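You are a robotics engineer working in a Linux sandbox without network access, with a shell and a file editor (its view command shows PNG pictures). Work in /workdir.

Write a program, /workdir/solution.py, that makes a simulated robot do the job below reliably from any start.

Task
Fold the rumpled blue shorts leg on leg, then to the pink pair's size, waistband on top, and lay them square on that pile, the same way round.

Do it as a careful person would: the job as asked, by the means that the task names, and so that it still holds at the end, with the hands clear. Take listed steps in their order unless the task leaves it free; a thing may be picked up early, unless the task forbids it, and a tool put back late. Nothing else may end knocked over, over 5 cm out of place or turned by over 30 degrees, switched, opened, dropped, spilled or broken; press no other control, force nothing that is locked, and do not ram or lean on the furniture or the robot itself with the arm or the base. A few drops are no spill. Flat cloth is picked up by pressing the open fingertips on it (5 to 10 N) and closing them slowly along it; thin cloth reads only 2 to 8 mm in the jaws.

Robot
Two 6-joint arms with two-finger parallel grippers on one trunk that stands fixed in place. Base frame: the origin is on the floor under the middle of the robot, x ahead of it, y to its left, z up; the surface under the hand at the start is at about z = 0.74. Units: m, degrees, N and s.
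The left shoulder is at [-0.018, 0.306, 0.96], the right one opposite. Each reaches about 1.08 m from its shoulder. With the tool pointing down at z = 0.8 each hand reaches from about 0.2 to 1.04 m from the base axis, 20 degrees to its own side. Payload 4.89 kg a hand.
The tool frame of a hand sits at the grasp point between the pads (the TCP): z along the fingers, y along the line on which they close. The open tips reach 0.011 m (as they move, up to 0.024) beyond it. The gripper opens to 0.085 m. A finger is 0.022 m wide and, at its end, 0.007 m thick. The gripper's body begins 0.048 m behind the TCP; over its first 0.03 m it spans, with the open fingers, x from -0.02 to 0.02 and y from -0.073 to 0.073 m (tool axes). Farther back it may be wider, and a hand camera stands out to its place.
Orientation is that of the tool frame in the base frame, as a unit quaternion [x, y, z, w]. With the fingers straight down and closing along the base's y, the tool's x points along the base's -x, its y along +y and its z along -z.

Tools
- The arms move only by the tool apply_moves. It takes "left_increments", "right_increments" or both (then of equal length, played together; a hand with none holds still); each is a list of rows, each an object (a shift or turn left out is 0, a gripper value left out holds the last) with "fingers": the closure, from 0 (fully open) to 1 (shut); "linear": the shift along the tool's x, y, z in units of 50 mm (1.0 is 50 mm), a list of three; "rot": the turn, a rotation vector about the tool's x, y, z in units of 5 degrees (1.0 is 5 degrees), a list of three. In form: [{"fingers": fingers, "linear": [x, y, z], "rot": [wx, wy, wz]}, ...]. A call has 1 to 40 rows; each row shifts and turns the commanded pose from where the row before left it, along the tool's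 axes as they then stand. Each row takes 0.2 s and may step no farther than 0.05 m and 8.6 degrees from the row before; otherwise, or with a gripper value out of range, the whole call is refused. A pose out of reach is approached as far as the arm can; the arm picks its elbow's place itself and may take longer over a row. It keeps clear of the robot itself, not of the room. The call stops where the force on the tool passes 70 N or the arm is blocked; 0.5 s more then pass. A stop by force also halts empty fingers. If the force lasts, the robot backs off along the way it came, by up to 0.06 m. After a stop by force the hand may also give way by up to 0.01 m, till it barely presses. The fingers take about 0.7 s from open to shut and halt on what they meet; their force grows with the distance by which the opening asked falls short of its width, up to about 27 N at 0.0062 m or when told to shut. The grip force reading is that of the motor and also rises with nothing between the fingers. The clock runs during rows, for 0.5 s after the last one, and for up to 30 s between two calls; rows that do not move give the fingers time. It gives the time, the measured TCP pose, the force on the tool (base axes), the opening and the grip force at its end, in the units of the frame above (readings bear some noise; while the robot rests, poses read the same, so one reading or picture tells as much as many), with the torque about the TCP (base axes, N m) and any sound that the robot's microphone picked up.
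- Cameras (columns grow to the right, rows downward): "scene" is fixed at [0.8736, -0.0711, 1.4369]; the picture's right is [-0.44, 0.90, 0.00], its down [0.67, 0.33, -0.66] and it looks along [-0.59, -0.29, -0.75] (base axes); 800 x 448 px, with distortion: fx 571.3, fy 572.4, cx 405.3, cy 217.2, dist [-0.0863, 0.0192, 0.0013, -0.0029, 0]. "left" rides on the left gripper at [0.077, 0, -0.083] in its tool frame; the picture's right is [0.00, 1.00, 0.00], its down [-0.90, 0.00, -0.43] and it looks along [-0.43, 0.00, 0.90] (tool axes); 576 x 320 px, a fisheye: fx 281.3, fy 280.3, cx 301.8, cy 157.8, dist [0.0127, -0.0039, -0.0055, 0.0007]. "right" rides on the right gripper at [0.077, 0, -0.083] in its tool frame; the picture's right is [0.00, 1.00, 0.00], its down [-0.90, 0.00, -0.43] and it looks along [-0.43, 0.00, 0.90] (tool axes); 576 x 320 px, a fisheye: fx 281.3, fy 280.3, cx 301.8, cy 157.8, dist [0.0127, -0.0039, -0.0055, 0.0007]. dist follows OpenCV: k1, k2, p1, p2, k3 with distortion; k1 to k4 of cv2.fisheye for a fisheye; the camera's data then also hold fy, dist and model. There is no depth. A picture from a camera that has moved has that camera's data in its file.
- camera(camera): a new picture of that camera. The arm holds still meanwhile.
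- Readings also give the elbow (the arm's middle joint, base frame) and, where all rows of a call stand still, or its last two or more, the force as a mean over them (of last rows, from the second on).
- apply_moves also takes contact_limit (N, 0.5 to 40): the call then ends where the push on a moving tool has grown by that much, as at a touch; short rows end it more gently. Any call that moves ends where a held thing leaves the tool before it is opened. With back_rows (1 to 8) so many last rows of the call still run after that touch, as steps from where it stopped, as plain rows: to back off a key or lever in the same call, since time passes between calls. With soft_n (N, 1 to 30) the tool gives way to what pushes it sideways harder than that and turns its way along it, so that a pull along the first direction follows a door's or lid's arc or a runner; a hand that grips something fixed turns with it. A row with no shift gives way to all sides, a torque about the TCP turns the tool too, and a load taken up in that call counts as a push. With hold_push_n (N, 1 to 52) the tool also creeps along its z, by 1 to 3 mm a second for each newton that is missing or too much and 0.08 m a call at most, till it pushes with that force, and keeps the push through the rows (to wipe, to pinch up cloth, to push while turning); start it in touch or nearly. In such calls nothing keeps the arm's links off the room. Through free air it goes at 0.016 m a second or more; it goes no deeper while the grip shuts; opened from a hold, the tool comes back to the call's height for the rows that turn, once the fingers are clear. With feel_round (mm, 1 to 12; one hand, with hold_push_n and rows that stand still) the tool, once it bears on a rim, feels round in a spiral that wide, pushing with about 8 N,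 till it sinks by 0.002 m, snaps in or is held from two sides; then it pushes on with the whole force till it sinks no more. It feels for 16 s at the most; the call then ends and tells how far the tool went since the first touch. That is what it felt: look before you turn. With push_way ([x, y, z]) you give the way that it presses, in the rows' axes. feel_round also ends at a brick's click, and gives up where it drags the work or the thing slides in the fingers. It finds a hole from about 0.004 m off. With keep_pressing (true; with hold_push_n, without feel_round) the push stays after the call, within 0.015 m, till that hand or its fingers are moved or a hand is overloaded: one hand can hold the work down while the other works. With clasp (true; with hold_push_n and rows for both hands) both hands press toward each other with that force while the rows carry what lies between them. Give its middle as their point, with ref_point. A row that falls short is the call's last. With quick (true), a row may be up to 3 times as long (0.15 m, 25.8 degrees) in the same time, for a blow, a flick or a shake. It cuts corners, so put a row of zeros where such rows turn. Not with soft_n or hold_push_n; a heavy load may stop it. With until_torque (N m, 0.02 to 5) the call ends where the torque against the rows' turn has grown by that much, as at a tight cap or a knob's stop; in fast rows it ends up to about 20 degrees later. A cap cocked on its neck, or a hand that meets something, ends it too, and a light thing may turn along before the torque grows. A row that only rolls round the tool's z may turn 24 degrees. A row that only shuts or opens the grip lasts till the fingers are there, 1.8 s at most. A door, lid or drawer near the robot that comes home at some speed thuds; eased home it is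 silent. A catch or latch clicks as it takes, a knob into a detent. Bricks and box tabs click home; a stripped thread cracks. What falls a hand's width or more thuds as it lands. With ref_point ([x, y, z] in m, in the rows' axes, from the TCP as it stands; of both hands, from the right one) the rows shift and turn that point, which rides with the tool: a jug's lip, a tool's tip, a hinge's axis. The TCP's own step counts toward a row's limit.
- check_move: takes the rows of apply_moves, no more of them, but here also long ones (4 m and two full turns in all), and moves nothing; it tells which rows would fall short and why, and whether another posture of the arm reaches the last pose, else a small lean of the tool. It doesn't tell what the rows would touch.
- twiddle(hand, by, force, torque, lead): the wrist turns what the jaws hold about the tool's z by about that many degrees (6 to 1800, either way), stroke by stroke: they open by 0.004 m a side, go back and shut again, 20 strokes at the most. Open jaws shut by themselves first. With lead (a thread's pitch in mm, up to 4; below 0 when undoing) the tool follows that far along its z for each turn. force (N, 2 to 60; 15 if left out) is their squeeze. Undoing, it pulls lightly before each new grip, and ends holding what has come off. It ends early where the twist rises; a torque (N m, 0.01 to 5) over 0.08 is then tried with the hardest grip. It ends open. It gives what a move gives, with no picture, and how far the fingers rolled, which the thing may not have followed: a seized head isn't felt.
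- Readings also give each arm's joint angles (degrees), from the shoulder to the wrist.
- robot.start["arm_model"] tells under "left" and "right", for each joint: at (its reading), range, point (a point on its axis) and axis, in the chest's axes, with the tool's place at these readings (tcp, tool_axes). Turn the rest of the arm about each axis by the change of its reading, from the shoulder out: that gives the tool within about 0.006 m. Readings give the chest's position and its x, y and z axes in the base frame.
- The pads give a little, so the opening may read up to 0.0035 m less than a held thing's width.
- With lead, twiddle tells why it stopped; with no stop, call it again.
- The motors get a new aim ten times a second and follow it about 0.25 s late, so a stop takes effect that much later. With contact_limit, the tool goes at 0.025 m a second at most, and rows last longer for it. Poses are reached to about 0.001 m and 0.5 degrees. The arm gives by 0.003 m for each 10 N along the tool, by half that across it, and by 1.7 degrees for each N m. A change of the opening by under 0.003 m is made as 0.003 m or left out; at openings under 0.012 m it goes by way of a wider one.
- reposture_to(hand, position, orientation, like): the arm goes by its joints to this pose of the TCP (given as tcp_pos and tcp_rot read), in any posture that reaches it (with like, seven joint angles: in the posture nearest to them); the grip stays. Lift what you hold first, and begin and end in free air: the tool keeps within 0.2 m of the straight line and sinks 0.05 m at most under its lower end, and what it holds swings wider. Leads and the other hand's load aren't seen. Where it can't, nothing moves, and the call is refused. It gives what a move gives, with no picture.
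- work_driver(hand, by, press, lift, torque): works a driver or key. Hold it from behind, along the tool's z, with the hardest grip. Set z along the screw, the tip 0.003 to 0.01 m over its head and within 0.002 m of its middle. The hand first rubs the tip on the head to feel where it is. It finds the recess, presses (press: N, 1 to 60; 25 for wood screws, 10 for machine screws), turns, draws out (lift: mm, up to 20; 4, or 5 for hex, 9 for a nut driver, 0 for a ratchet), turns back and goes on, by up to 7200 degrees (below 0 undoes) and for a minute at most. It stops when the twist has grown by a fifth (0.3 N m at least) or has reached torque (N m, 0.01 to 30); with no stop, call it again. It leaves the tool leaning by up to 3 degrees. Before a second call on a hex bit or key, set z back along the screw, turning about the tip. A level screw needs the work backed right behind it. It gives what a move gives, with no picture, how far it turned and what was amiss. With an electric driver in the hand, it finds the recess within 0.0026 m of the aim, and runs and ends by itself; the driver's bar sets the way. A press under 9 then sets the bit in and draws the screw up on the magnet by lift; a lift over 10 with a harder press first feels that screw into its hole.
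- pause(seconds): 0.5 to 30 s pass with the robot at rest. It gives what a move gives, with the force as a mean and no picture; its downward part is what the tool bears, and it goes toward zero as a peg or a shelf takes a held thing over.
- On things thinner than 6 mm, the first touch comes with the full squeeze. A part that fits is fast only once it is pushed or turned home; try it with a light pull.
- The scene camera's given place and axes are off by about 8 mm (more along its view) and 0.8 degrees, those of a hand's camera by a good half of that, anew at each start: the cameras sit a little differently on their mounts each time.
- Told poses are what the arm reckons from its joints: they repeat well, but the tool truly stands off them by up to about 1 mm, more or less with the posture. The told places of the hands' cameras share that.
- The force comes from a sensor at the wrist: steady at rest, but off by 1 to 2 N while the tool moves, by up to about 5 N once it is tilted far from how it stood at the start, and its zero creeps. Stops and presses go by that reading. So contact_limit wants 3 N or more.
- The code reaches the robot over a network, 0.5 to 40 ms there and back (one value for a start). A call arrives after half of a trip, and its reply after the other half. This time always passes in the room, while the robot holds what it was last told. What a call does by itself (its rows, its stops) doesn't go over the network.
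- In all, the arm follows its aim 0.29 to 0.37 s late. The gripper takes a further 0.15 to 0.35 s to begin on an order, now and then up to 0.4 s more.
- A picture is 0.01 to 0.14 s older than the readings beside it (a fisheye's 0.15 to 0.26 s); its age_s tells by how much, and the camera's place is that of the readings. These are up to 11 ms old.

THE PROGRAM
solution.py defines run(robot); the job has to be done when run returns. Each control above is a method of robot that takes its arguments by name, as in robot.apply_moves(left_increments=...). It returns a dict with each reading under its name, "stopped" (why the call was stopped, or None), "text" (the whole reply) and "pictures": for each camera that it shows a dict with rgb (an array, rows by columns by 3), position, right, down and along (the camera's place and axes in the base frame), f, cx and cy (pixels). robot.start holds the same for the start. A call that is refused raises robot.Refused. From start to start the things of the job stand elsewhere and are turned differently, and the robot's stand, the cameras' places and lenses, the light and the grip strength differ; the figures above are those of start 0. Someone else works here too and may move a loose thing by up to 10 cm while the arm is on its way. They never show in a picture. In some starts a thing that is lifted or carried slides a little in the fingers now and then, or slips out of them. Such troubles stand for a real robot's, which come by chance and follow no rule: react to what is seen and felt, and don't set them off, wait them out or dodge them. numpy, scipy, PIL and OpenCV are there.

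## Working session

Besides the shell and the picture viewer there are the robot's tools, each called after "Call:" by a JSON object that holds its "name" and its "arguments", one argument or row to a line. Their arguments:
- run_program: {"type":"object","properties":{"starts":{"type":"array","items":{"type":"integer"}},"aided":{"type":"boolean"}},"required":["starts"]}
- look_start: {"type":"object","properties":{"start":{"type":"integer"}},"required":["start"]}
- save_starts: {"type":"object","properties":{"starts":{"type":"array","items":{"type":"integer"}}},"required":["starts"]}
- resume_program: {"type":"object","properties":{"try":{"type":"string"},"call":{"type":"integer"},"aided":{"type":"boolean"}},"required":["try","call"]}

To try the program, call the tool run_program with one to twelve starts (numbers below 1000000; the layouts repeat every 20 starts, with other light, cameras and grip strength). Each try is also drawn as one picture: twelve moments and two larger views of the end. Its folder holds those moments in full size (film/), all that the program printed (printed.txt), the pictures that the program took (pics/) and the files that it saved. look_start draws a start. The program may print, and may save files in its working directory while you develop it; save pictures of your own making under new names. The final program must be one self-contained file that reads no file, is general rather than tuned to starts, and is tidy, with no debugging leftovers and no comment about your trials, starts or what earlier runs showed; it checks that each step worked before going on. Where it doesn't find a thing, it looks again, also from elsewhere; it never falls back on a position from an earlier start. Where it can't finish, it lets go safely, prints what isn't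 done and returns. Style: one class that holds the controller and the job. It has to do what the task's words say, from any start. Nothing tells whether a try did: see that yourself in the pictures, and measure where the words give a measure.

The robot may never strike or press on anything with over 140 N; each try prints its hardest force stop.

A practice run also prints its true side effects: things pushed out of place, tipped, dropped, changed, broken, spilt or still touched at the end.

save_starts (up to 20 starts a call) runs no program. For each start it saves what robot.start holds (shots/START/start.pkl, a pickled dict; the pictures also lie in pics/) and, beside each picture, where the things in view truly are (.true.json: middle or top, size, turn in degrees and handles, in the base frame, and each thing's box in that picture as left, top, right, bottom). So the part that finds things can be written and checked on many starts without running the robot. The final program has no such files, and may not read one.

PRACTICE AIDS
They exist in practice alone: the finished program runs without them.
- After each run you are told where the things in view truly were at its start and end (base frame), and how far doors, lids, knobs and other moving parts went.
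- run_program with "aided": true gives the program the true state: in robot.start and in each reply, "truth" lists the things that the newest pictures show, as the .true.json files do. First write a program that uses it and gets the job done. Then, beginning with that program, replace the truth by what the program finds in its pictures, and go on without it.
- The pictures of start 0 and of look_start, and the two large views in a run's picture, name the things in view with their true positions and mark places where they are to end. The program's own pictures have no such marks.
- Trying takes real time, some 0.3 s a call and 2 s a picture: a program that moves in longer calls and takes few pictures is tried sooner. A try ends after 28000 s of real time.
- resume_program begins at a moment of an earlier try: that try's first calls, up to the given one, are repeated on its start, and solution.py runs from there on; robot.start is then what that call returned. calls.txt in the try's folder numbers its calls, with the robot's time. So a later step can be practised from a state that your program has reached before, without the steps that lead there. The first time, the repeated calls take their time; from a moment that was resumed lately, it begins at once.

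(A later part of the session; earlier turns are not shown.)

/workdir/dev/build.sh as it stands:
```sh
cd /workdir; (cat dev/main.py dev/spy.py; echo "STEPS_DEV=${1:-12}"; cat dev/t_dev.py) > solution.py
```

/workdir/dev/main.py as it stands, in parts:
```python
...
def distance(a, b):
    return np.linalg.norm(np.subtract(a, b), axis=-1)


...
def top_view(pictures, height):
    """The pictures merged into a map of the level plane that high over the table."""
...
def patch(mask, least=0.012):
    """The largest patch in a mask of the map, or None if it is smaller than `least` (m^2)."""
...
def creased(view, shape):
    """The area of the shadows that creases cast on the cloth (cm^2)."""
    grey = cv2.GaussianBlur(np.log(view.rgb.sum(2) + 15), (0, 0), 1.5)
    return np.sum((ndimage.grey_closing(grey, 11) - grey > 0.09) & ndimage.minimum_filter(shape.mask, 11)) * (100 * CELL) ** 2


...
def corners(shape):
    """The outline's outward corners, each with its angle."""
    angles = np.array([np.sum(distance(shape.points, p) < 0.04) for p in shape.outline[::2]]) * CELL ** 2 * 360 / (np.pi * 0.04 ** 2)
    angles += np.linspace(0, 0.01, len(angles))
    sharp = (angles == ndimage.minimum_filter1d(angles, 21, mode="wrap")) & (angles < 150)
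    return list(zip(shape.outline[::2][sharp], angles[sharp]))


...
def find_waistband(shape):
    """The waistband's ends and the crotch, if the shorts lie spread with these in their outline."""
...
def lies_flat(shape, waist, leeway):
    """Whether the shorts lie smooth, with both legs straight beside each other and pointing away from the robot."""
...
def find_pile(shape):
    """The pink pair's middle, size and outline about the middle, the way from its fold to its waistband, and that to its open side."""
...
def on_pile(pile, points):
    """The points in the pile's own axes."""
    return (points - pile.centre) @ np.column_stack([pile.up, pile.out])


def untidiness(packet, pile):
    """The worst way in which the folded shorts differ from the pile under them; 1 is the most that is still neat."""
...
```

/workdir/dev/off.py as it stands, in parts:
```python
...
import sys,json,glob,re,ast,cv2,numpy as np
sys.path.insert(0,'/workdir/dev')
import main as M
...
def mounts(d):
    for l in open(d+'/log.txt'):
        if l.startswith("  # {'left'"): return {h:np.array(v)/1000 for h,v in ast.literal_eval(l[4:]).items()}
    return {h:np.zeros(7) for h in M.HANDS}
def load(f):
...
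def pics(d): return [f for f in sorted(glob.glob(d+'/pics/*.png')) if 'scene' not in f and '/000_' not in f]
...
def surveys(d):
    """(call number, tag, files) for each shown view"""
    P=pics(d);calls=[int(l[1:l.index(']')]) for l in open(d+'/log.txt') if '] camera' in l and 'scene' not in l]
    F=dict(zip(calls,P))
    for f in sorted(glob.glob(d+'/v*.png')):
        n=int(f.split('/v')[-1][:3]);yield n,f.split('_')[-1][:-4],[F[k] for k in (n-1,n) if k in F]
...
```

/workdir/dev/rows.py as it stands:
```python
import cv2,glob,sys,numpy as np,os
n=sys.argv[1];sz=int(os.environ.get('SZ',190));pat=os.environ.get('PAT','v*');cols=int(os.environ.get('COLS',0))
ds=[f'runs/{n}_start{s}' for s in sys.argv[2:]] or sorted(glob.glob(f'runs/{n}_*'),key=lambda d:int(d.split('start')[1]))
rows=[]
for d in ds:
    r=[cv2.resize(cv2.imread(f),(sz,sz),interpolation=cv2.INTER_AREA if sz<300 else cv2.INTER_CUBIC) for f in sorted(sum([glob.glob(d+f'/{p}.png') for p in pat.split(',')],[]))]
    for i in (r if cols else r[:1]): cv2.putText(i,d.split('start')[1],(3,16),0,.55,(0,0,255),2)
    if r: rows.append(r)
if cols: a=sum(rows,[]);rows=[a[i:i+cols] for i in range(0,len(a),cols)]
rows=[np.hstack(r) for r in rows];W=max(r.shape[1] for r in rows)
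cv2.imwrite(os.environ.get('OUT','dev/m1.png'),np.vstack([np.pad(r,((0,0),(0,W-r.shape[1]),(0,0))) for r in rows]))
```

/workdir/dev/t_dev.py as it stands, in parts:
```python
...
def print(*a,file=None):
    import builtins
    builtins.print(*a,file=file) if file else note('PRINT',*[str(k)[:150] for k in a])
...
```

```bash
cd /workdir && cat > /tmp/g.py <<'E'
import sys,pickle;sys.path.insert(0,'/workdir/dev')
import main as M,numpy as np
from collections import Counter
db=pickle.load(open('/tmp/db.pkl','rb'));C=Counter()
for d,n,tag,s,(T,top) in db:
    w=M.find_waistband(s)
    ok=w and max(M.distance(T[2:4,:2],e).min() for e in w.ends)<.035
    if not hasattr(s,'creases'): s.creases=0
    C[tag,bool(w),bool(ok),bool(w and M.lies_flat(s,w,1.1))]+=1
print(sorted(C.items()));print([round(s.area,3) for d,n,tag,s,_ in db if n<24][:20])
from off import *
for s in (0,2,3,6,7,8,18):
    d=f'runs/025_start{s}';S=list(surveys(d));P=pics(d)
    v=M.top_view([load(P[-1])],.042);b=M.patch(v.blue);b.creases=M.creased(v,b)
    v=M.top_view([load(P[8])],.028);p=M.find_pile(M.patch(v.pink));o=M.on_pile(p,b.outline)
    L=open(d+'/log.txt').read().split('\n')
    hold=[l for l in L if len(re.findall(r' w(\d+\.\d)',l))==2 and all(float(x)<20 for x in re.findall(r' w(\d+\.\d)',l))][-1]
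    print(s,'%.2f'%M.untidiness(b,p),((np.array([-o.min(0),o.max(0)])-p.size/2).ravel()*1000).round(),'%.4f'%M.distance(b.outline[:,None],p.centre+p.outline).min(1).mean(),p.size.round(3),p.outline[:,1].max().round(3),v.seen[M.ndimage.maximum_filter(b.mask,7)].all())
E
python3 /tmp/g.py
```

```text
[(('V0G0', False, False, False), 1), (('V0G1', False, False, False), 1), (('V1G2', False, False, False), 2), (('V2G0', False, False, False), 2), (('V2G2', False, False, False), 1), (('V3G0', False, False, False), 1), (('V3G2', False, False, False), 1), (('V4G1', False, False, False), 1), (('V4G2', False, False, False), 1), (('V5G0', False, False, False), 1), (('V5G2', False, False, False), 2), (('flat', True, True, False), 5), (('flat', True, True, True), 5), (('heap', False, False, False), 54), (('open', False, False, False), 36), (('open', True, True, False), 5), (('strip', False, False, False), 7), (('waist', False, False, False), 3), (('waist', True, True, False), 11)]
[0.064, 0.064, 0.064, 0.064, 0.064, 0.065, 0.065, 0.063, 0.065, 0.065, 0.066, 0.064, 0.063, 0.065, 0.065, 0.065, 0.064, 0.065]
0 1.20 [ 4. -6. 18. 16.] 0.0098 [0.268 0.304] 0.152 True
2 0.80 [ 2. -4. 12. -4.] 0.0066 [0.268 0.306] 0.153 True
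3 1.07 [ -2. -10.  16.   6.] 0.0078 [0.266 0.302] 0.151 True
6 0.67 [-2. -2. 10.  6.] 0.0055 [0.268 0.302] 0.151 True
7 1.87 [ 6. 12. 28. -6.] 0.0108 [0.268 0.302] 0.151 True
8 1.33 [-8. -2. 20. -6.] 0.0085 [0.268 0.302] 0.151 True
18 0.80 [ 0.  2. 12.  6.] 0.0033 [0.268 0.302] 0.151 True
```

```bash
cd /workdir && cat > /tmp/g.py <<'E'
import sys,pickle;sys.path.insert(0,'/workdir/dev')
import main as M,main_029 as O,numpy as np
db=pickle.load(open('/tmp/db.pkl','rb'))
for d,n,tag,s,(T,top) in db:
    w=O.find_waistband(s)
    if tag[0] in 'Vf' or (tag=='waist' and not M.find_waistband(s)):
        cs=M.corners(s)
        print(d[5:],n,tag,'%.3f'%s.area,getattr(s,'creases',None),w and (np.round([M.distance(*w.ends),(w.crotch-w.middle)@w.down,M.distance(np.linspace(*w.ends,12)[:,None],s.outline).min(1).max()],3),[int(a) for p,a in cs if M.distance(w.ends,p).min()<.001]),bool(M.find_waistband(s)),'trueW %.3f'%M.distance(T[2],T[3]))
E
python3 /tmp/g.py; SZ=190 PAT='v*V?G?' COLS=8 python3 dev/rows.py 026
```

```text
tart0 51 flat 0.222 20.640000000000004 (array([0.362, 0.28 , 0.004]), [102, 91]) True trueW 0.364
tart1 116 flat 0.208 52.80000000000001 (array([0.35 , 0.261, 0.005]), [99, 112]) True trueW 0.345
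tart1 161 waist 0.132 74.60000000000001 (array([0.393, 0.282, 0.016]), [91, 92]) False trueW 0.167
tart13 114 flat 0.208 14.800000000000002 (array([0.368, 0.263, 0.004]), [98, 105]) True trueW 0.355
tart14 107 flat 0.199 76.44000000000001 (array([0.364, 0.275, 0.028]), [92, 123]) True trueW 0.323
tart16 153 waist 0.150 88.92000000000002 (array([0.328, 0.247, 0.01 ]), [102, 93]) False trueW 0.299
tart18 51 flat 0.212 59.960000000000015 (array([0.346, 0.26 , 0.024]), [102, 123]) True trueW 0.345
tart2 99 flat 0.211 4.640000000000001 (array([0.368, 0.271, 0.01 ]), [107, 108]) True trueW 0.368
tart3 104 flat 0.217 1.0000000000000002 (array([0.364, 0.281, 0.009]), [100, 99]) True trueW 0.372
tart5 87 waist 0.148 45.88000000000001 (array([0.312, 0.268, 0.007]), [112, 129]) False trueW 0.284
tart6 54 flat 0.218 8.240000000000002 (array([0.366, 0.269, 0.011]), [113, 106]) True trueW 0.370
tart7 114 flat 0.211 18.320000000000004 (array([0.37 , 0.264, 0.007]), [107, 83]) True trueW 0.361
tart8 102 flat 0.209 3.960000000000001 (array([0.36 , 0.271, 0.008]), [102, 104]) True trueW 0.374
tart21 105 V3G2 0.188 49.52000000000001 None False trueW 0.343
tart23 52 V4G2 0.186 97.76000000000002 None False trueW 0.250
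tart23 66 V5G0 0.145 59.72000000000001 (array([0.316, 0.232, 0.008]), [139, 134]) False trueW 0.252
tart23 82 V0G1 0.177 88.00000000000001 (array([0.304, 0.237, 0.008]), [117, 127]) False trueW 0.240
tart23 98 V1G2 0.173 73.52000000000001 None False trueW 0.256
tart23 144 V2G0 0.190 111.56000000000002 None False trueW 0.292
tart26 52 V5G2 0.141 35.24000000000001 None False trueW 0.355
tart27 156 V1G2 0.199 31.320000000000007 (array([0.381, 0.238, 0.025]), [139, 103]) False trueW 0.355
tart27 173 V2G0 0.177 23.040000000000006 (array([0.319, 0.254, 0.016]), [111, 134]) False trueW 0.360
tart33 102 V2G2 0.207 61.08000000000001 None False trueW 0.346
tart33 117 V3G0 0.208 38.36000000000001 None False trueW 0.366
tart33 132 V4G1 0.210 47.28000000000001 (array([0.354, 0.243, 0.016]), [132, 122]) False trueW 0.350
tart33 145 V5G2 0.156 78.88000000000001 (array([0.34 , 0.241, 0.011]), [123, 108]) False trueW 0.351
tart33 160 V0G0 0.202 83.24000000000001 (array([0.346, 0.234, 0.006]), [130, 132]) False trueW 0.353
```

View /workdir/dev/m1.png

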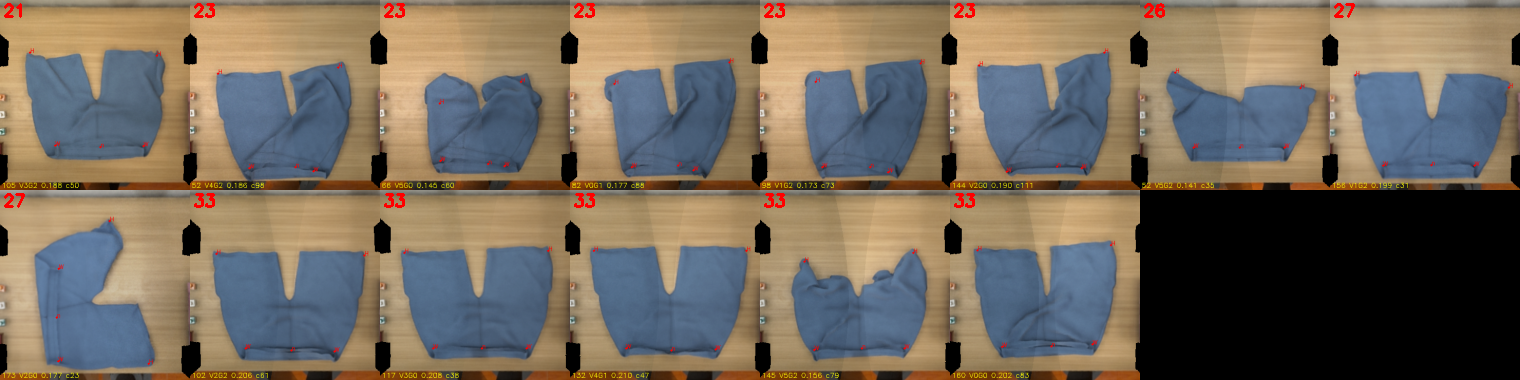

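```bash
cd /workdir && sh dev/build.sh 11
```

```text
(no output)
```

Call:
{"name": "run_program", "arguments": {
  "starts": [1,4,5,9,10,11,12,13,14,15,17,19],
  "aided": true
}}

```text
start 1: the program ran to its end; ended at 438 s after 193 calls; force stops 0; side effects: none; picture: runs/030_start1/film.png
truly, at the start (base frame, m): blue shorts middle [0.495, -0.09, 0.762], its own corners (two of the hem, then the upper outer ends) [[0.492, -0.109, 0.741], [0.53, -0.002, 0.741], [0.416, -0.102, 0.778], [0.584, -0.036, 0.741]], the middle of its top edge [0.53, -0.036, 0.741], 28% lying open; folded pink shorts middle [0.422, -0.566, 0.764], turned -89.0 degrees; folded grey shorts middle [0.404, -0.58, 0.748], turned -91.0 degrees; orange miniature middle [0.533, 0.307, 0.768], turned -95.0 degrees; white miniature middle [0.469, 0.307, 0.768], turned -84.0 degrees; teal miniature middle [0.405, 0.307, 0.768], turned -86.0 degrees; blue miniature middle [0.533, 0.371, 0.768], turned -87.0 degrees; red miniature middle [0.469, 0.371, 0.768], turned -89.0 degrees
truly, at the end (base frame, m): blue shorts middle [0.506, -0.07, 0.749], its own corners (two of the hem, then the upper outer ends) [[0.572, 0.246, 0.746], [0.646, -0.092, 0.749], [0.361, -0.328, 0.76], [0.645, -0.165, 0.772]], the middle of its top edge [0.505, -0.247, 0.749], 56% lying open; teal miniature middle [0.405, 0.307, 0.768], turned -86.0 degrees; white miniature middle [0.47, 0.321, 0.768], turned -87.0 degrees; ribboned lid middle [0.302, 0.37, 0.769], turned 0.0 degrees; purple miniature middle [0.405, 0.371, 0.768], turned -91.0 degrees; orange miniature middle [0.533, 0.307, 0.768], turned -95.0 degrees; red miniature middle [0.469, 0.371, 0.768], turned -89.0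 degrees; folded pink shorts middle [0.422, -0.566, 0.764], turned -89.0 degrees; blue miniature middle [0.533, 0.371, 0.768], turned -87.0 degrees; folded grey shorts middle [0.404, -0.58, 0.748], turned -91.0 degrees; yellow miniature middle [0.405, 0.435, 0.768], turned -96.0 degrees; pink miniature middle [0.469, 0.435, 0.768], turned -94.0 degrees; green miniature middle [0.533, 0.435, 0.768], turned -92.0 degrees

start 4: the program ran to its end; ended at 435 s after 211 calls; force stops 0; side effects: none; picture: runs/030_start4/film.png
truly, at the start (base frame, m): blue shorts middle [0.452, -0.114, 0.762], its own corners (two of the hem, then the upper outer ends) [[0.455, -0.133, 0.741], [0.459, -0.019, 0.741], [0.381, -0.149, 0.778], [0.52, -0.036, 0.741]], the middle of its top edge [0.469, -0.052, 0.741], 28% lying open; orange miniature middle [0.533, 0.307, 0.768], turned -95.0 degrees; white miniature middle [0.469, 0.307, 0.768], turned -84.0 degrees; folded pink shorts middle [0.422, -0.566, 0.764], turned -89.0 degrees; teal miniature middle [0.405, 0.307, 0.768], turned -86.0 degrees; blue miniature middle [0.533, 0.371, 0.768], turned -87.0 degrees; folded grey shorts middle [0.404, -0.581, 0.748], turned -91.0 degrees; red miniature middle [0.469, 0.371, 0.768], turned -89.0 degrees; purple miniature middle [0.405, 0.371, 0.768], turned -91.0 degrees; green miniature middle [0.533, 0.435, 0.768], turned -92.0 degrees; pink miniature middle [0.469, 0.435, 0.768], turned -94.0 degrees
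truly, at the end (base frame, m): blue shorts middle [0.634, -0.046, 0.75], its own corners (two of the hem, then the upper outer ends) [[0.56, 0.107, 0.741], [0.456, 0.18, 0.756], [0.597, -0.264, 0.769], [0.641, -0.276, 0.741]], the middle of its top edge [0.779, -0.259, 0.773], 47% lying open; orange miniature middle [0.533, 0.307, 0.768], turned -95.0 degrees; white miniature middle [0.469, 0.307, 0.768], turned -84.0 degrees; blue miniature middle [0.533, 0.371, 0.768], turned -87.0 degrees

start 5: the program ran to its end; ended at 435 s after 198 calls; force stops 0; side effects: none; picture: runs/030_start5/film.png
truly, at the start (base frame, m): blue shorts middle [0.63, -0.298, 0.762], its own corners (two of the hem, then the upper outer ends) [[0.623, -0.317, 0.741], [0.678, -0.217, 0.741], [0.55, -0.298, 0.778], [0.726, -0.259, 0.741]], the middle of its top edge [0.672, -0.25, 0.741], 28% lying open; folded pink shorts middle [0.572, -0.716, 0.764], turned -89.0 degrees; folded grey shorts middle [0.554, -0.731, 0.748], turned -91.0 degrees; teal miniature middle [0.555, 0.157, 0.768], turned -86.0 degrees; ribboned lid middle [0.452, 0.22, 0.769], turned 0.0 degrees; white miniature middle [0.619, 0.157, 0.768], turned -84.0 degrees; purple miniature middle [0.555, 0.221, 0.768], turned -91.0 degrees; red miniature middle [0.619, 0.221, 0.768], turned -89.0 degrees; orange miniature middle [0.683, 0.157, 0.768], turned -95.0 degrees; yellow miniature middle [0.555, 0.285, 0.768], turned -96.0 degrees; blue miniature middle [0.683, 0.221, 0.768], turned -87.0 degrees
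truly, at the end (base frame, m): blue shorts middle [0.588, -0.284, 0.75], its own corners (two of the hem, then the upper outer ends) [[0.436, 0.026, 0.742], [0.864, -0.443, 0.755], [0.425, -0.524, 0.764], [0.72, -0.317, 0.764]], the middle of its top edge [0.584, -0.434, 0.749], 57% lying open; teal miniature middle [0.555, 0.157, 0.768], turned -86.0 degrees; ribboned lid middle [0.452, 0.22, 0.769], turned 0.0 degrees; white miniature middle [0.619, 0.157, 0.768], turned -84.0 degrees; folded grey shorts middle [0.551, -0.714, 0.748], turned -91.0 degrees; folded pink shorts middle [0.568, -0.717, 0.764], turned -90.0 degrees; purple miniature middle [0.555, 0.221, 0.768], turned -91.0 degrees; red miniature middle [0.619, 0.221, 0.768], turned -89.0 degrees; orange miniature middle [0.683, 0.157, 0.768], turned -95.0 degrees; yellow miniature middle [0.555, 0.285, 0.768], turned -96.0 degrees; blue miniature middle [0.683, 0.221, 0.768], turned -87.0 degrees; pink miniature middle [0.619, 0.285, 0.768], turned -94.0 degrees; green miniature middle [0.683, 0.285, 0.768], turned -92.0 degrees

start 9: the program ran to its end; ended at 421 s after 185 calls; force stops 0; side effects: none; picture: runs/030_start9/film.png
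truly, at the start (base frame, m): blue shorts middle [0.622, 0.051, 0.762], its own corners (two of the hem, then the upper outer ends) [[0.622, 0.031, 0.741], [0.645, 0.142, 0.741], [0.546, 0.028, 0.778], [0.703, 0.115, 0.741]], the middle of its top edge [0.649, 0.108, 0.741], 28% lying open; folded pink shorts middle [0.572, -0.416, 0.764], turned -89.0 degrees; orange miniature middle [0.683, 0.457, 0.768], turned -95.0 degrees; folded grey shorts middle [0.554, -0.431, 0.748], turned -91.0 degrees; white miniature middle [0.619, 0.457, 0.768], turned -84.0 degrees; teal miniature middle [0.555, 0.457, 0.768], turned -86.0 degrees; blue miniature middle [0.683, 0.521, 0.768], turned -87.0 degrees; red miniature middle [0.619, 0.521, 0.768], turned -89.0 degrees; purple miniature middle [0.555, 0.521, 0.768], turned -91.0 degrees; green miniature middle [0.683, 0.585, 0.768], turned -92.0 degrees; ribboned lid middle [0.452, 0.52, 0.769], turned 0.0 degrees; pink miniature middle [0.619, 0.585, 0.768], turned -94.0 degrees; yellow miniature middle [0.555, 0.585, 0.768], turned -96.0 degrees
truly, at the end (base frame, m): blue shorts middle [0.6, 0.084, 0.747], its own corners (two of the hem, then the upper outer ends) [[0.836, 0.332, 0.741], [0.775, -0.076, 0.743], [0.403, -0.09, 0.774], [0.391, 0.263, 0.76]], the middle of its top edge [0.397, 0.087, 0.747], 81% lying open; teal miniature middle [0.555, 0.457, 0.768], turned -86.0 degrees; ribboned lid middle [0.452, 0.52, 0.769], turned 0.0 degrees; white miniature middle [0.619, 0.457, 0.768], turned -84.0 degrees; purple miniature middle [0.555, 0.521, 0.768], turned -91.0 degrees; red miniature middle [0.619, 0.521, 0.768], turned -89.0 degrees; orange miniature middle [0.683, 0.457, 0.768], turned -95.0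 degrees; folded grey shorts middle [0.564, -0.413, 0.748], turned -94.0 degrees; folded pink shorts middle [0.573, -0.421, 0.764], turned -91.0 degrees; yellow miniature middle [0.555, 0.585, 0.768], turned -96.0 degrees; blue miniature middle [0.683, 0.521, 0.768], turned -87.0 degrees; pink miniature middle [0.619, 0.585, 0.768], turned -94.0 degrees

start 10: the program ran to its end; ended at 466 s after 223 calls; force stops 0; side effects: none; picture: runs/030_start10/film.png
truly, at the start (base frame, m): blue shorts middle [0.649, 0.014, 0.762], its own corners (two of the hem, then the upper outer ends) [[0.648, -0.006, 0.741], [0.673, 0.105, 0.741], [0.572, -0.008, 0.778], [0.731, 0.077, 0.741]], the middle of its top edge [0.677, 0.071, 0.741], 28% lying open; folded pink shorts middle [0.572, -0.416, 0.764], turned -89.0 degrees; folded grey shorts middle [0.554, -0.431, 0.748], turned -91.0 degrees; teal miniature middle [0.555, 0.457, 0.768], turned -86.0 degrees; white miniature middle [0.619, 0.457, 0.768], turned -84.0 degrees; ribboned lid middle [0.452, 0.52, 0.769], turned 0.0 degrees; orange miniature middle [0.683, 0.457, 0.768], turned -95.0 degrees; purple miniature middle [0.555, 0.521, 0.768], turned -91.0 degrees; red miniature middle [0.619, 0.521, 0.768], turned -89.0 degrees
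truly, at the end (base frame, m): blue shorts middle [0.524, -0.319, 0.767], its own corners (two of the hem, then the upper outer ends) [[0.606, -0.589, 0.774], [0.402, 0.021, 0.764], [0.738, -0.254, 0.745], [0.569, -0.565, 0.793]], the middle of its top edge [0.667, -0.405, 0.78], 56% lying open; folded pink shorts middle [0.575, -0.415, 0.764], turned -88.0 degrees

start 11: the program ran to its end; ended at 418 s after 202 calls; force stops 0; side effects: none; picture: runs/030_start11/film.png
truly, at the start (base frame, m): blue shorts middle [0.576, -0.175, 0.762], its own corners (two of the hem, then the upper outer ends) [[0.568, -0.193, 0.741], [0.632, -0.099, 0.741], [0.497, -0.167, 0.778], [0.676, -0.146, 0.741]], the middle of its top edge [0.624, -0.132, 0.741], 28% lying open; folded pink shorts middle [0.572, -0.666, 0.764], turned -89.0 degrees; teal miniature middle [0.555, 0.207, 0.768], turned -86.0 degrees; folded grey shorts middle [0.554, -0.681, 0.748], turned -91.0 degrees; white miniature middle [0.619, 0.207, 0.768], turned -84.0 degrees; orange miniature middle [0.683, 0.207, 0.768], turned -95.0 degrees; purple miniature middle [0.555, 0.271, 0.768], turned -91.0 degrees; red miniature middle [0.619, 0.271, 0.768], turned -89.0 degrees; ribboned lid middle [0.452, 0.27, 0.769], turned 0.0 degrees; blue miniature middle [0.683, 0.271, 0.768], turned -87.0 degrees; yellow miniature middle [0.555, 0.335, 0.768], turned -96.0 degrees; pink miniature middle [0.619, 0.335, 0.768], turned -94.0 degrees; green miniature middle [0.683, 0.335, 0.768], turned -92.0 degrees
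truly, at the end (base frame, m): blue shorts middle [0.615, -0.255, 0.761], its own corners (two of the hem, then the upper outer ends) [[0.685, -0.166, 0.744], [0.632, -0.147, 0.741], [0.651, -0.455, 0.752], [0.662, -0.433, 0.744]], the middle of its top edge [0.737, -0.33, 0.751], 25% lying open; folded grey shorts middle [0.555, -0.667, 0.748], turned -91.0 degrees; folded pink shorts middle [0.571, -0.668, 0.764], turned -89.0 degrees; ribboned lid middle [0.452, 0.27, 0.769], turned 0.0 degrees; purple miniature middle [0.555, 0.271, 0.768], turned -91.0 degrees; yellow miniature middle [0.555, 0.335, 0.768], turned -96.0 degrees; teal miniature middle [0.555, 0.207, 0.768], turned -86.0 degrees; red miniature middle [0.619, 0.271, 0.768], turned -89.0 degrees; pink miniature middle [0.619, 0.335, 0.768], turned -94.0 degrees; white miniature middle [0.619, 0.207, 0.768], turned -84.0 degrees

start 12: the program ran to its end; ended at 417 s after 202 calls; force stops 1, the hardest at 70 N; side effects: none; picture: runs/030_start12/film.png
truly, at the start (base frame, m): blue shorts middle [0.546, 0.003, 0.762], its own corners (two of the hem, then the upper outer ends) [[0.544, -0.017, 0.741], [0.574, 0.093, 0.741], [0.469, -0.016, 0.778], [0.63, 0.063, 0.741]], the middle of its top edge [0.576, 0.059, 0.741], 28% lying open; white miniature middle [0.569, 0.407, 0.768], turned -84.0 degrees; teal miniature middle [0.505, 0.407, 0.768], turned -86.0 degrees; orange miniature middle [0.633, 0.407, 0.768], turned -95.0 degrees; red miniature middle [0.569, 0.471, 0.768], turned -89.0 degrees; purple miniature middle [0.505, 0.471, 0.768], turned -91.0 degrees; blue miniature middle [0.633, 0.471, 0.768], turned -87.0 degrees; folded pink shorts middle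 [0.522, -0.466, 0.764], turned -89.0 degrees; ribboned lid middle [0.402, 0.47, 0.769], turned 0.0 degrees; folded grey shorts middle [0.504, -0.481, 0.748], turned -91.0 degrees; pink miniature middle [0.569, 0.535, 0.768], turned -94.0 degrees; yellow miniature middle [0.505, 0.535, 0.768], turned -96.0 degrees; green miniature middle [0.633, 0.535, 0.768], turned -92.0 degrees
truly, at the end (base frame, m): blue shorts middle [0.507, 0.02, 0.749], its own corners (two of the hem, then the upper outer ends) [[0.46, -0.25, 0.751], [0.798, 0.138, 0.748], [0.382, 0.291, 0.76], [0.599, 0.012, 0.763]], the middle of its top edge [0.482, 0.162, 0.752], 60% lying open; teal miniature middle [0.505, 0.407, 0.768], turned -86.0 degrees; ribboned lid middle [0.402, 0.47, 0.769], turned 0.0 degrees; white miniature middle [0.569, 0.407, 0.768], turned -84.0 degrees; purple miniature middle [0.505, 0.471, 0.768], turned -91.0 degrees; folded pink shorts middle [0.522, -0.466, 0.764], turned -89.0 degrees; folded grey shorts middle [0.504, -0.481, 0.748], turned -91.0 degrees; red miniature middle [0.569, 0.471, 0.768], turned -89.0 degrees; orange miniature middle [0.633, 0.407, 0.768], turned -95.0 degrees; yellow miniature middle [0.505, 0.535, 0.768], turned -96.0 degrees; blue miniature middle [0.633, 0.471, 0.768], turned -87.0 degrees; pink miniature middle [0.569, 0.535, 0.768], turned -94.0 degrees; green miniature middle [0.633, 0.535, 0.768], turned -92.0 degrees

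start 13: the program ran to its end; ended at 436 s after 194 calls; force stops 0; side effects: none; picture: runs/030_start13/film.png
truly, at the start (base frame, m): blue shorts middle [0.526, 0.079, 0.762], its own corners (two of the hem, then the upper outer ends) [[0.52, 0.06, 0.741], [0.573, 0.16, 0.741], [0.446, 0.079, 0.778], [0.622, 0.118, 0.741]], the middle of its top edge [0.568, 0.127, 0.741], 28% lying open; orange miniature middle [0.583, 0.457, 0.768], turned -95.0 degrees; white miniature middle [0.519, 0.457, 0.768], turned -84.0 degrees; blue miniature middle [0.583, 0.521, 0.768], turned -87.0 degrees; teal miniature middle [0.455, 0.457, 0.768], turned -86.0 degrees; folded pink shorts middle [0.472, -0.416, 0.764], turned -89.0 degrees; red miniature middle [0.519, 0.521, 0.768], turned -89.0 degrees; folded grey shorts middle [0.454, -0.431, 0.748], turned -91.0 degrees; purple miniature middle [0.455, 0.521, 0.768], turned -91.0 degrees; green miniature middle [0.583, 0.585, 0.768], turned -92.0 degrees
truly, at the end (base frame, m): blue shorts middle [0.484, -0.399, 0.783], its own corners (two of the hem, then the upper outer ends) [[0.581, -0.528, 0.786], [0.563, -0.539, 0.776], [0.647, -0.394, 0.8], [0.65, -0.38, 0.765]], the middle of its top edge [0.593, -0.234, 0.788], 31% lying open; folded pink shorts middle [0.496, -0.416, 0.764], turned -71.0 degrees; folded grey shorts middle [0.452, -0.429, 0.748], turned -90.0 degrees; ribboned lid middle [0.352, 0.52, 0.769], turned 0.0 degrees; purple miniature middle [0.455, 0.521, 0.768], turned -91.0 degrees; yellow miniature middle [0.455, 0.585, 0.768], turned -96.0 degrees; red miniature middle [0.519, 0.521, 0.768], turned -89.0 degrees; pink miniature middle [0.519, 0.585, 0.768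], turned -94.0 degrees; teal miniature middle [0.455, 0.457, 0.768], turned -86.0 degrees; white miniature middle [0.519, 0.457, 0.768], turned -84.0 degrees; blue miniature middle [0.583, 0.521, 0.768], turned -87.0 degrees; green miniature middle [0.583, 0.585, 0.768], turned -92.0 degrees; orange miniature middle [0.583, 0.457, 0.768], turned -95.0 degrees

start 14: the program ran to its end; ended at 435 s after 205 calls; force stops 0; side effects: none; picture: runs/030_start14/film.png
truly, at the start (base frame, m): blue shorts middle [0.497, -0.175, 0.762], its own corners (two of the hem, then the upper outer ends) [[0.489, -0.192, 0.741], [0.556, -0.1, 0.741], [0.418, -0.164, 0.778], [0.598, -0.148, 0.741]], the middle of its top edge [0.546, -0.133, 0.741], 28% lying open; folded pink shorts middle [0.422, -0.616, 0.764], turned -89.0 degrees; folded grey shorts middle [0.404, -0.631, 0.748], turned -91.0 degrees; orange miniature middle [0.533, 0.257, 0.768], turned -95.0 degrees; white miniature middle [0.469, 0.257, 0.768], turned -84.0 degrees; blue miniature middle [0.533, 0.321, 0.768], turned -87.0 degrees; teal miniature middle [0.405, 0.257, 0.768], turned -86.0 degrees; red miniature middle [0.469, 0.321, 0.768], turned -89.0 degrees; purple miniature middle [0.405, 0.321, 0.768], turned -91.0 degrees; green miniature middle [0.533, 0.385, 0.768], turned -92.0 degrees; pink miniature middle [0.469, 0.385, 0.768], turned -94.0 degrees
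truly, at the end (base frame, m): blue shorts middle [0.509, -0.196, 0.749], its own corners (two of the hem, then the upper outer ends) [[0.36, 0.121, 0.749], [0.731, -0.341, 0.742], [0.337, -0.425, 0.756], [0.637, -0.225, 0.766]], the middle of its top edge [0.498, -0.338, 0.748], 57% lying open; teal miniature middle [0.405, 0.257, 0.768], turned -86.0 degrees; white miniature middle [0.469, 0.257, 0.768], turned -84.0 degrees; ribboned lid middle [0.302, 0.32, 0.769], turned 0.0 degrees; purple miniature middle [0.405, 0.321, 0.768], turned -91.0 degrees; folded pink shorts middle [0.422, -0.616, 0.764], turned -89.0 degrees; orange miniature middle [0.533, 0.257, 0.768], turned -95.0 degrees; folded grey shorts middle [0.404, -0.631, 0.748], turned -91.0 degrees; red miniature middle [0.469, 0.321, 0.768], turned -89.0 degrees; blue miniature middle [0.533, 0.321, 0.768], turned -87.0 degrees; yellow miniature middle [0.405, 0.385, 0.768], turned -96.0 degrees; pink miniature middle [0.469, 0.385, 0.768], turned -94.0 degrees; green miniature middle [0.533, 0.385, 0.768], turned -92.0 degrees

start 15: the program ran to its end; ended at 454 s after 209 calls; force stops 0; side effects: none; picture: runs/030_start15/film.png
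truly, at the start (base frame, m): blue shorts middle [0.621, 0.007, 0.762], its own corners (two of the hem, then the upper outer ends) [[0.615, -0.012, 0.741], [0.667, 0.09, 0.741], [0.541, 0.005, 0.778], [0.716, 0.048, 0.741]], the middle of its top edge [0.662, 0.056, 0.741], 28% lying open; folded pink shorts middle [0.522, -0.466, 0.764], turned -89.0 degrees; orange miniature middle [0.633, 0.407, 0.768], turned -95.0 degrees; folded grey shorts middle [0.504, -0.481, 0.748], turned -91.0 degrees; white miniature middle [0.569, 0.407, 0.768], turned -84.0 degrees; blue miniature middle [0.633, 0.471, 0.768], turned -87.0 degrees; teal miniature middle [0.505, 0.407, 0.768], turned -86.0 degrees; red miniature middle [0.569, 0.471, 0.768], turned -89.0 degrees; purple miniature middle [0.505, 0.471, 0.768], turned -91.0 degrees; green miniature middle [0.633, 0.535, 0.768], turned -92.0 degrees; pink miniature middle [0.569, 0.535, 0.768], turned -94.0 degrees; yellow miniature middle [0.505, 0.535, 0.768], turned -96.0 degrees; ribboned lid middle [0.402, 0.47, 0.769], turned 0.0 degrees
truly, at the end (base frame, m): blue shorts middle [0.734, 0.058, 0.749], its own corners (two of the hem, then the upper outer ends) [[0.592, 0.27, 0.757], [0.587, 0.25, 0.742], [0.714, -0.166, 0.741], [0.693, -0.16, 0.767]], the middle of its top edge [0.872, -0.144, 0.768], 44% lying open; orange miniature middle [0.633, 0.407, 0.768], turned -95.0 degrees; white miniature middle [0.569, 0.407, 0.768], turned -84.0 degrees; blue miniature middle [0.633, 0.471, 0.768], turned -87.0 degrees

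start 17: the program ran to its end; ended at 347 s after 158 calls; force stops 0; side effects: none; picture: runs/030_start17/film.png
truly, at the start (base frame, m): blue shorts middle [0.411, -0.087, 0.762], its own corners (two of the hem, then the upper outer ends) [[0.409, -0.107, 0.741], [0.439, 0.003, 0.741], [0.334, -0.106, 0.778], [0.495, -0.027, 0.741]], the middle of its top edge [0.441, -0.031, 0.741], 28% lying open; folded pink shorts middle [0.422, -0.566, 0.764], turned -89.0 degrees; folded grey shorts middle [0.404, -0.58, 0.748], turned -91.0 degrees; orange miniature middle [0.533, 0.307, 0.768], turned -95.0 degrees; white miniature middle [0.469, 0.307, 0.768], turned -84.0 degrees; teal miniature middle [0.405, 0.307, 0.768], turned -86.0 degrees; blue miniature middle [0.533, 0.371, 0.768], turned -87.0 degrees; red miniature middle [0.469, 0.371, 0.768], turned -89.0 degrees; purple miniature middle [0.405, 0.371, 0.768], turned -91.0 degrees
truly, at the end (base frame, m): blue shorts middle [0.408, -0.549, 0.783], its own corners (two of the hem, then the upper outer ends) [[0.476, -0.665, 0.796], [0.481, -0.715, 0.784], [0.541, -0.621, 0.785], [0.57, -0.569, 0.77]], the middle of its top edge [0.558, -0.447, 0.799], 31% lying open; folded pink shorts middle [0.424, -0.567, 0.764], turned -87.0 degrees; red miniature middle [0.469, 0.371, 0.768], turned -89.0 degrees; folded grey shorts middle [0.405, -0.578, 0.748], turned -89.0 degrees; pink miniature middle [0.469, 0.435, 0.768], turned -94.0 degrees; purple miniature middle [0.405, 0.371, 0.768], turned -91.0 degrees; yellow miniature middle [0.405, 0.435, 0.768], turned -96.0 degrees; blue miniature middle [0.533, 0.371, 0.768], turned -87.0 degrees; green miniature middle [0.533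, 0.435, 0.768], turned -92.0 degrees; white miniature middle [0.469, 0.307, 0.768], turned -84.0 degrees; teal miniature middle [0.405, 0.307, 0.768], turned -86.0 degrees; ribboned lid middle [0.302, 0.37, 0.769], turned 0.0 degrees; orange miniature middle [0.533, 0.307, 0.768], turned -95.0 degrees

start 19: the program ran to its end; ended at 366 s after 179 calls; force stops 0; side effects: shorts pile was pushed out of place; picture: runs/030_start19/film.png
truly, at the start (base frame, m): blue shorts middle [0.498, -0.163, 0.762], its own corners (two of the hem, then the upper outer ends) [[0.497, -0.183, 0.741], [0.522, -0.072, 0.741], [0.421, -0.185, 0.778], [0.58, -0.1, 0.741]], the middle of its top edge [0.526, -0.106, 0.741], 28% lying open; folded pink shorts middle [0.472, -0.666, 0.764], turned -89.0 degrees; folded grey shorts middle [0.454, -0.681, 0.748], turned -91.0 degrees; orange miniature middle [0.583, 0.207, 0.768], turned -95.0 degrees; white miniature middle [0.519, 0.207, 0.768], turned -84.0 degrees; teal miniature middle [0.455, 0.207, 0.768], turned -86.0 degrees; blue miniature middle [0.583, 0.271, 0.768], turned -87.0 degrees; red miniature middle [0.519, 0.271, 0.768], turned -89.0 degrees; purple miniature middle [0.455, 0.271, 0.768], turned -91.0 degrees
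truly, at the end (base frame, m): blue shorts middle [0.466, -0.517, 0.782], its own corners (two of the hem, then the upper outer ends) [[0.504, -0.663, 0.798], [0.493, -0.679, 0.781], [0.625, -0.589, 0.785], [0.637, -0.556, 0.762]], the middle of its top edge [0.635, -0.415, 0.779], 31% lying open; folded pink shorts middle [0.472, -0.545, 0.764], turned -89.0 degrees; folded grey shorts middle [0.457, -0.54, 0.748], turned -90.0 degrees; purple miniature middle [0.455, 0.271, 0.768], turned -91.0 degrees; yellow miniature middle [0.455, 0.335, 0.768], turned -96.0 degrees; ribboned lid middle [0.352, 0.27, 0.769], turned 0.0 degrees; red miniature middle [0.519, 0.271, 0.768], turned -89.0 degrees; pink miniature middle [0.519, 0.335, 0.768], turned -94.0 degrees; teal miniature middle [0.455, 0.207, 0.768], turned -86.0 degrees; white miniature middle [0.519, 0.207, 0.768], turned -84.0 degrees; blue miniature middle [0.583, 0.271, 0.768], turned -87.0 degrees; green miniature middle [0.583, 0.335, 0.768], turned -92.0 degrees; orange miniature middle [0.583, 0.207, 0.768], turned -95.0 degrees
```

```bash
cd /workdir && cat > dev/sum.py <<'E'
import glob,sys,re
for d in sorted(glob.glob(f'runs/{sys.argv[1]}_*'),key=lambda d:int(d.split('start')[1])):
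    if len(sys.argv)>2 and d.split('start')[1] not in sys.argv[2:]: continue
    o=[]
    for l in open(d+'/log.txt'):
        if 'STATE' in l: o.append(l.split('-> ')[1].split()[0])
        elif '# taut' in l: o.append('('+l.split()[2][1:]+')')
        elif 'PACKET' in l: o.append('\n    P'+l[10:].replace('near,left,far,right','').strip())
        elif 'PRINT' in l: o.append('<'+l[10:].replace('Setback: ','').strip()[:45]+'>')
        elif 'Traceback' in l: o.append('CRASH')
    print(d.split('start')[1],*o)
E
python3 dev/sum.py 030; SZ=170 python3 dev/rows.py 030 1 4 5 9 10 11; SZ=170 OUT=dev/m2.png python3 dev/rows.py 030 12 13 14 15 17 19
```

```text
1 heap (.312) heap (.490) heap (.650) heap heap (.483) heap (.636) waist (.316) flat strip 
    P1.87  [ 4. 28. 14. 18.] size [0.286 0.348] apart 0.0104 creases 21 t 378.1 heap (.485) <Not done: the blue shorts do not lie neatly f>
4 heap (.381) heap (.570) heap (.623) heap (.632) heap heap (.566) heap (.621) heap (.620) heap (.624) waist (.324) flat <Not done: the blue shorts do not lie neatly f>
5 heap (.382) heap (.580) heap (.634) waist (.323) waist (.328) flat strip strip 
    P2.27  [ 2.  2. 34. -8.] size [0.306 0.298] apart 0.0108 creases 18 t 311.8 heap (.502) heap (.625) <Not done: the blue shorts do not lie neatly f>
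9 heap (.381) heap (.581) heap <a pinch caught too little cloth> heap (.656) waist (.341) flat strip 
    P1.09  [-0. 11. 16.  1.] size [0.286 0.315] apart 0.0047 creases 31 t 292.7 heap (.491) heap (.616) waist (.325) <Not done: the blue shorts do not lie neatly f>
10 heap (.315) heap (.492) heap (.646) heap heap (.407) heap (.620) heap (.615) heap (.621) heap heap (.566) heap <a pinch caught too little cloth> <Not done: the blue shorts do not lie neatly f>
11 heap (.378) heap (.555) heap heap (.579) heap (.646) waist (.341) waist (.330) flat strip strip 
    P1.07  [-0. -2. 16.  0.] size [0.282 0.298] apart 0.0066 creases 11 t 375.0 <Not done: the blue shorts do not lie neatly f>
12 heap (.315) heap (.487) heap (.659) heap heap (.537) heap (.629) heap <stopped in row 3 (left hand): the force on th> heap (.586) heap (.596) heap heap (.547) <Not done: the blue shorts do not lie neatly f>
13 heap (.380) heap (.571) heap <a pinch caught too little cloth> heap <stopped in row 2 (right hand): the held thing> heap <a pinch caught too little cloth> heap heap (.503) heap (.596) waist (.339) flat strip <Not done: the blue shorts do not lie neatly f>
14 heap (.381) heap (.495) heap (.629) heap (.602) waist (.312) waist (.314) flat strip 
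    P0.80  [-0. 10. 12.  8.] size [0.28  0.322] apart 0.0065 creases 33 t 329.9 heap (.494) heap (.622) <Not done: the blue shorts do not lie neatly f>
15 heap (.379) heap (.557) heap (.644) waist (.330) waist (.326) flat <stopped in row 26 (right hand): the held thin> heap (.407) heap (.520) heap (.602) waist (.328) flat <Not done: the blue shorts do not lie neatly f>
17 heap (.380) heap (.574) heap heap (.587) heap (.662) waist (.335) flat badstrip <a pinch caught too little cloth> strip 
    P0.66  [ 4. -4. 10.  1.] size [0.284 0.3  ] apart 0.0048 creases 33 t 347.3 <Done: the blue shorts lie folded on the pile.>
19 heap (.377) heap (.589) heap (.659) waist (.338) waist (.327) flat strip badstrip badstrip <a pinch caught too little cloth> strip strip <Not done: the blue shorts do not lie neatly f>
```

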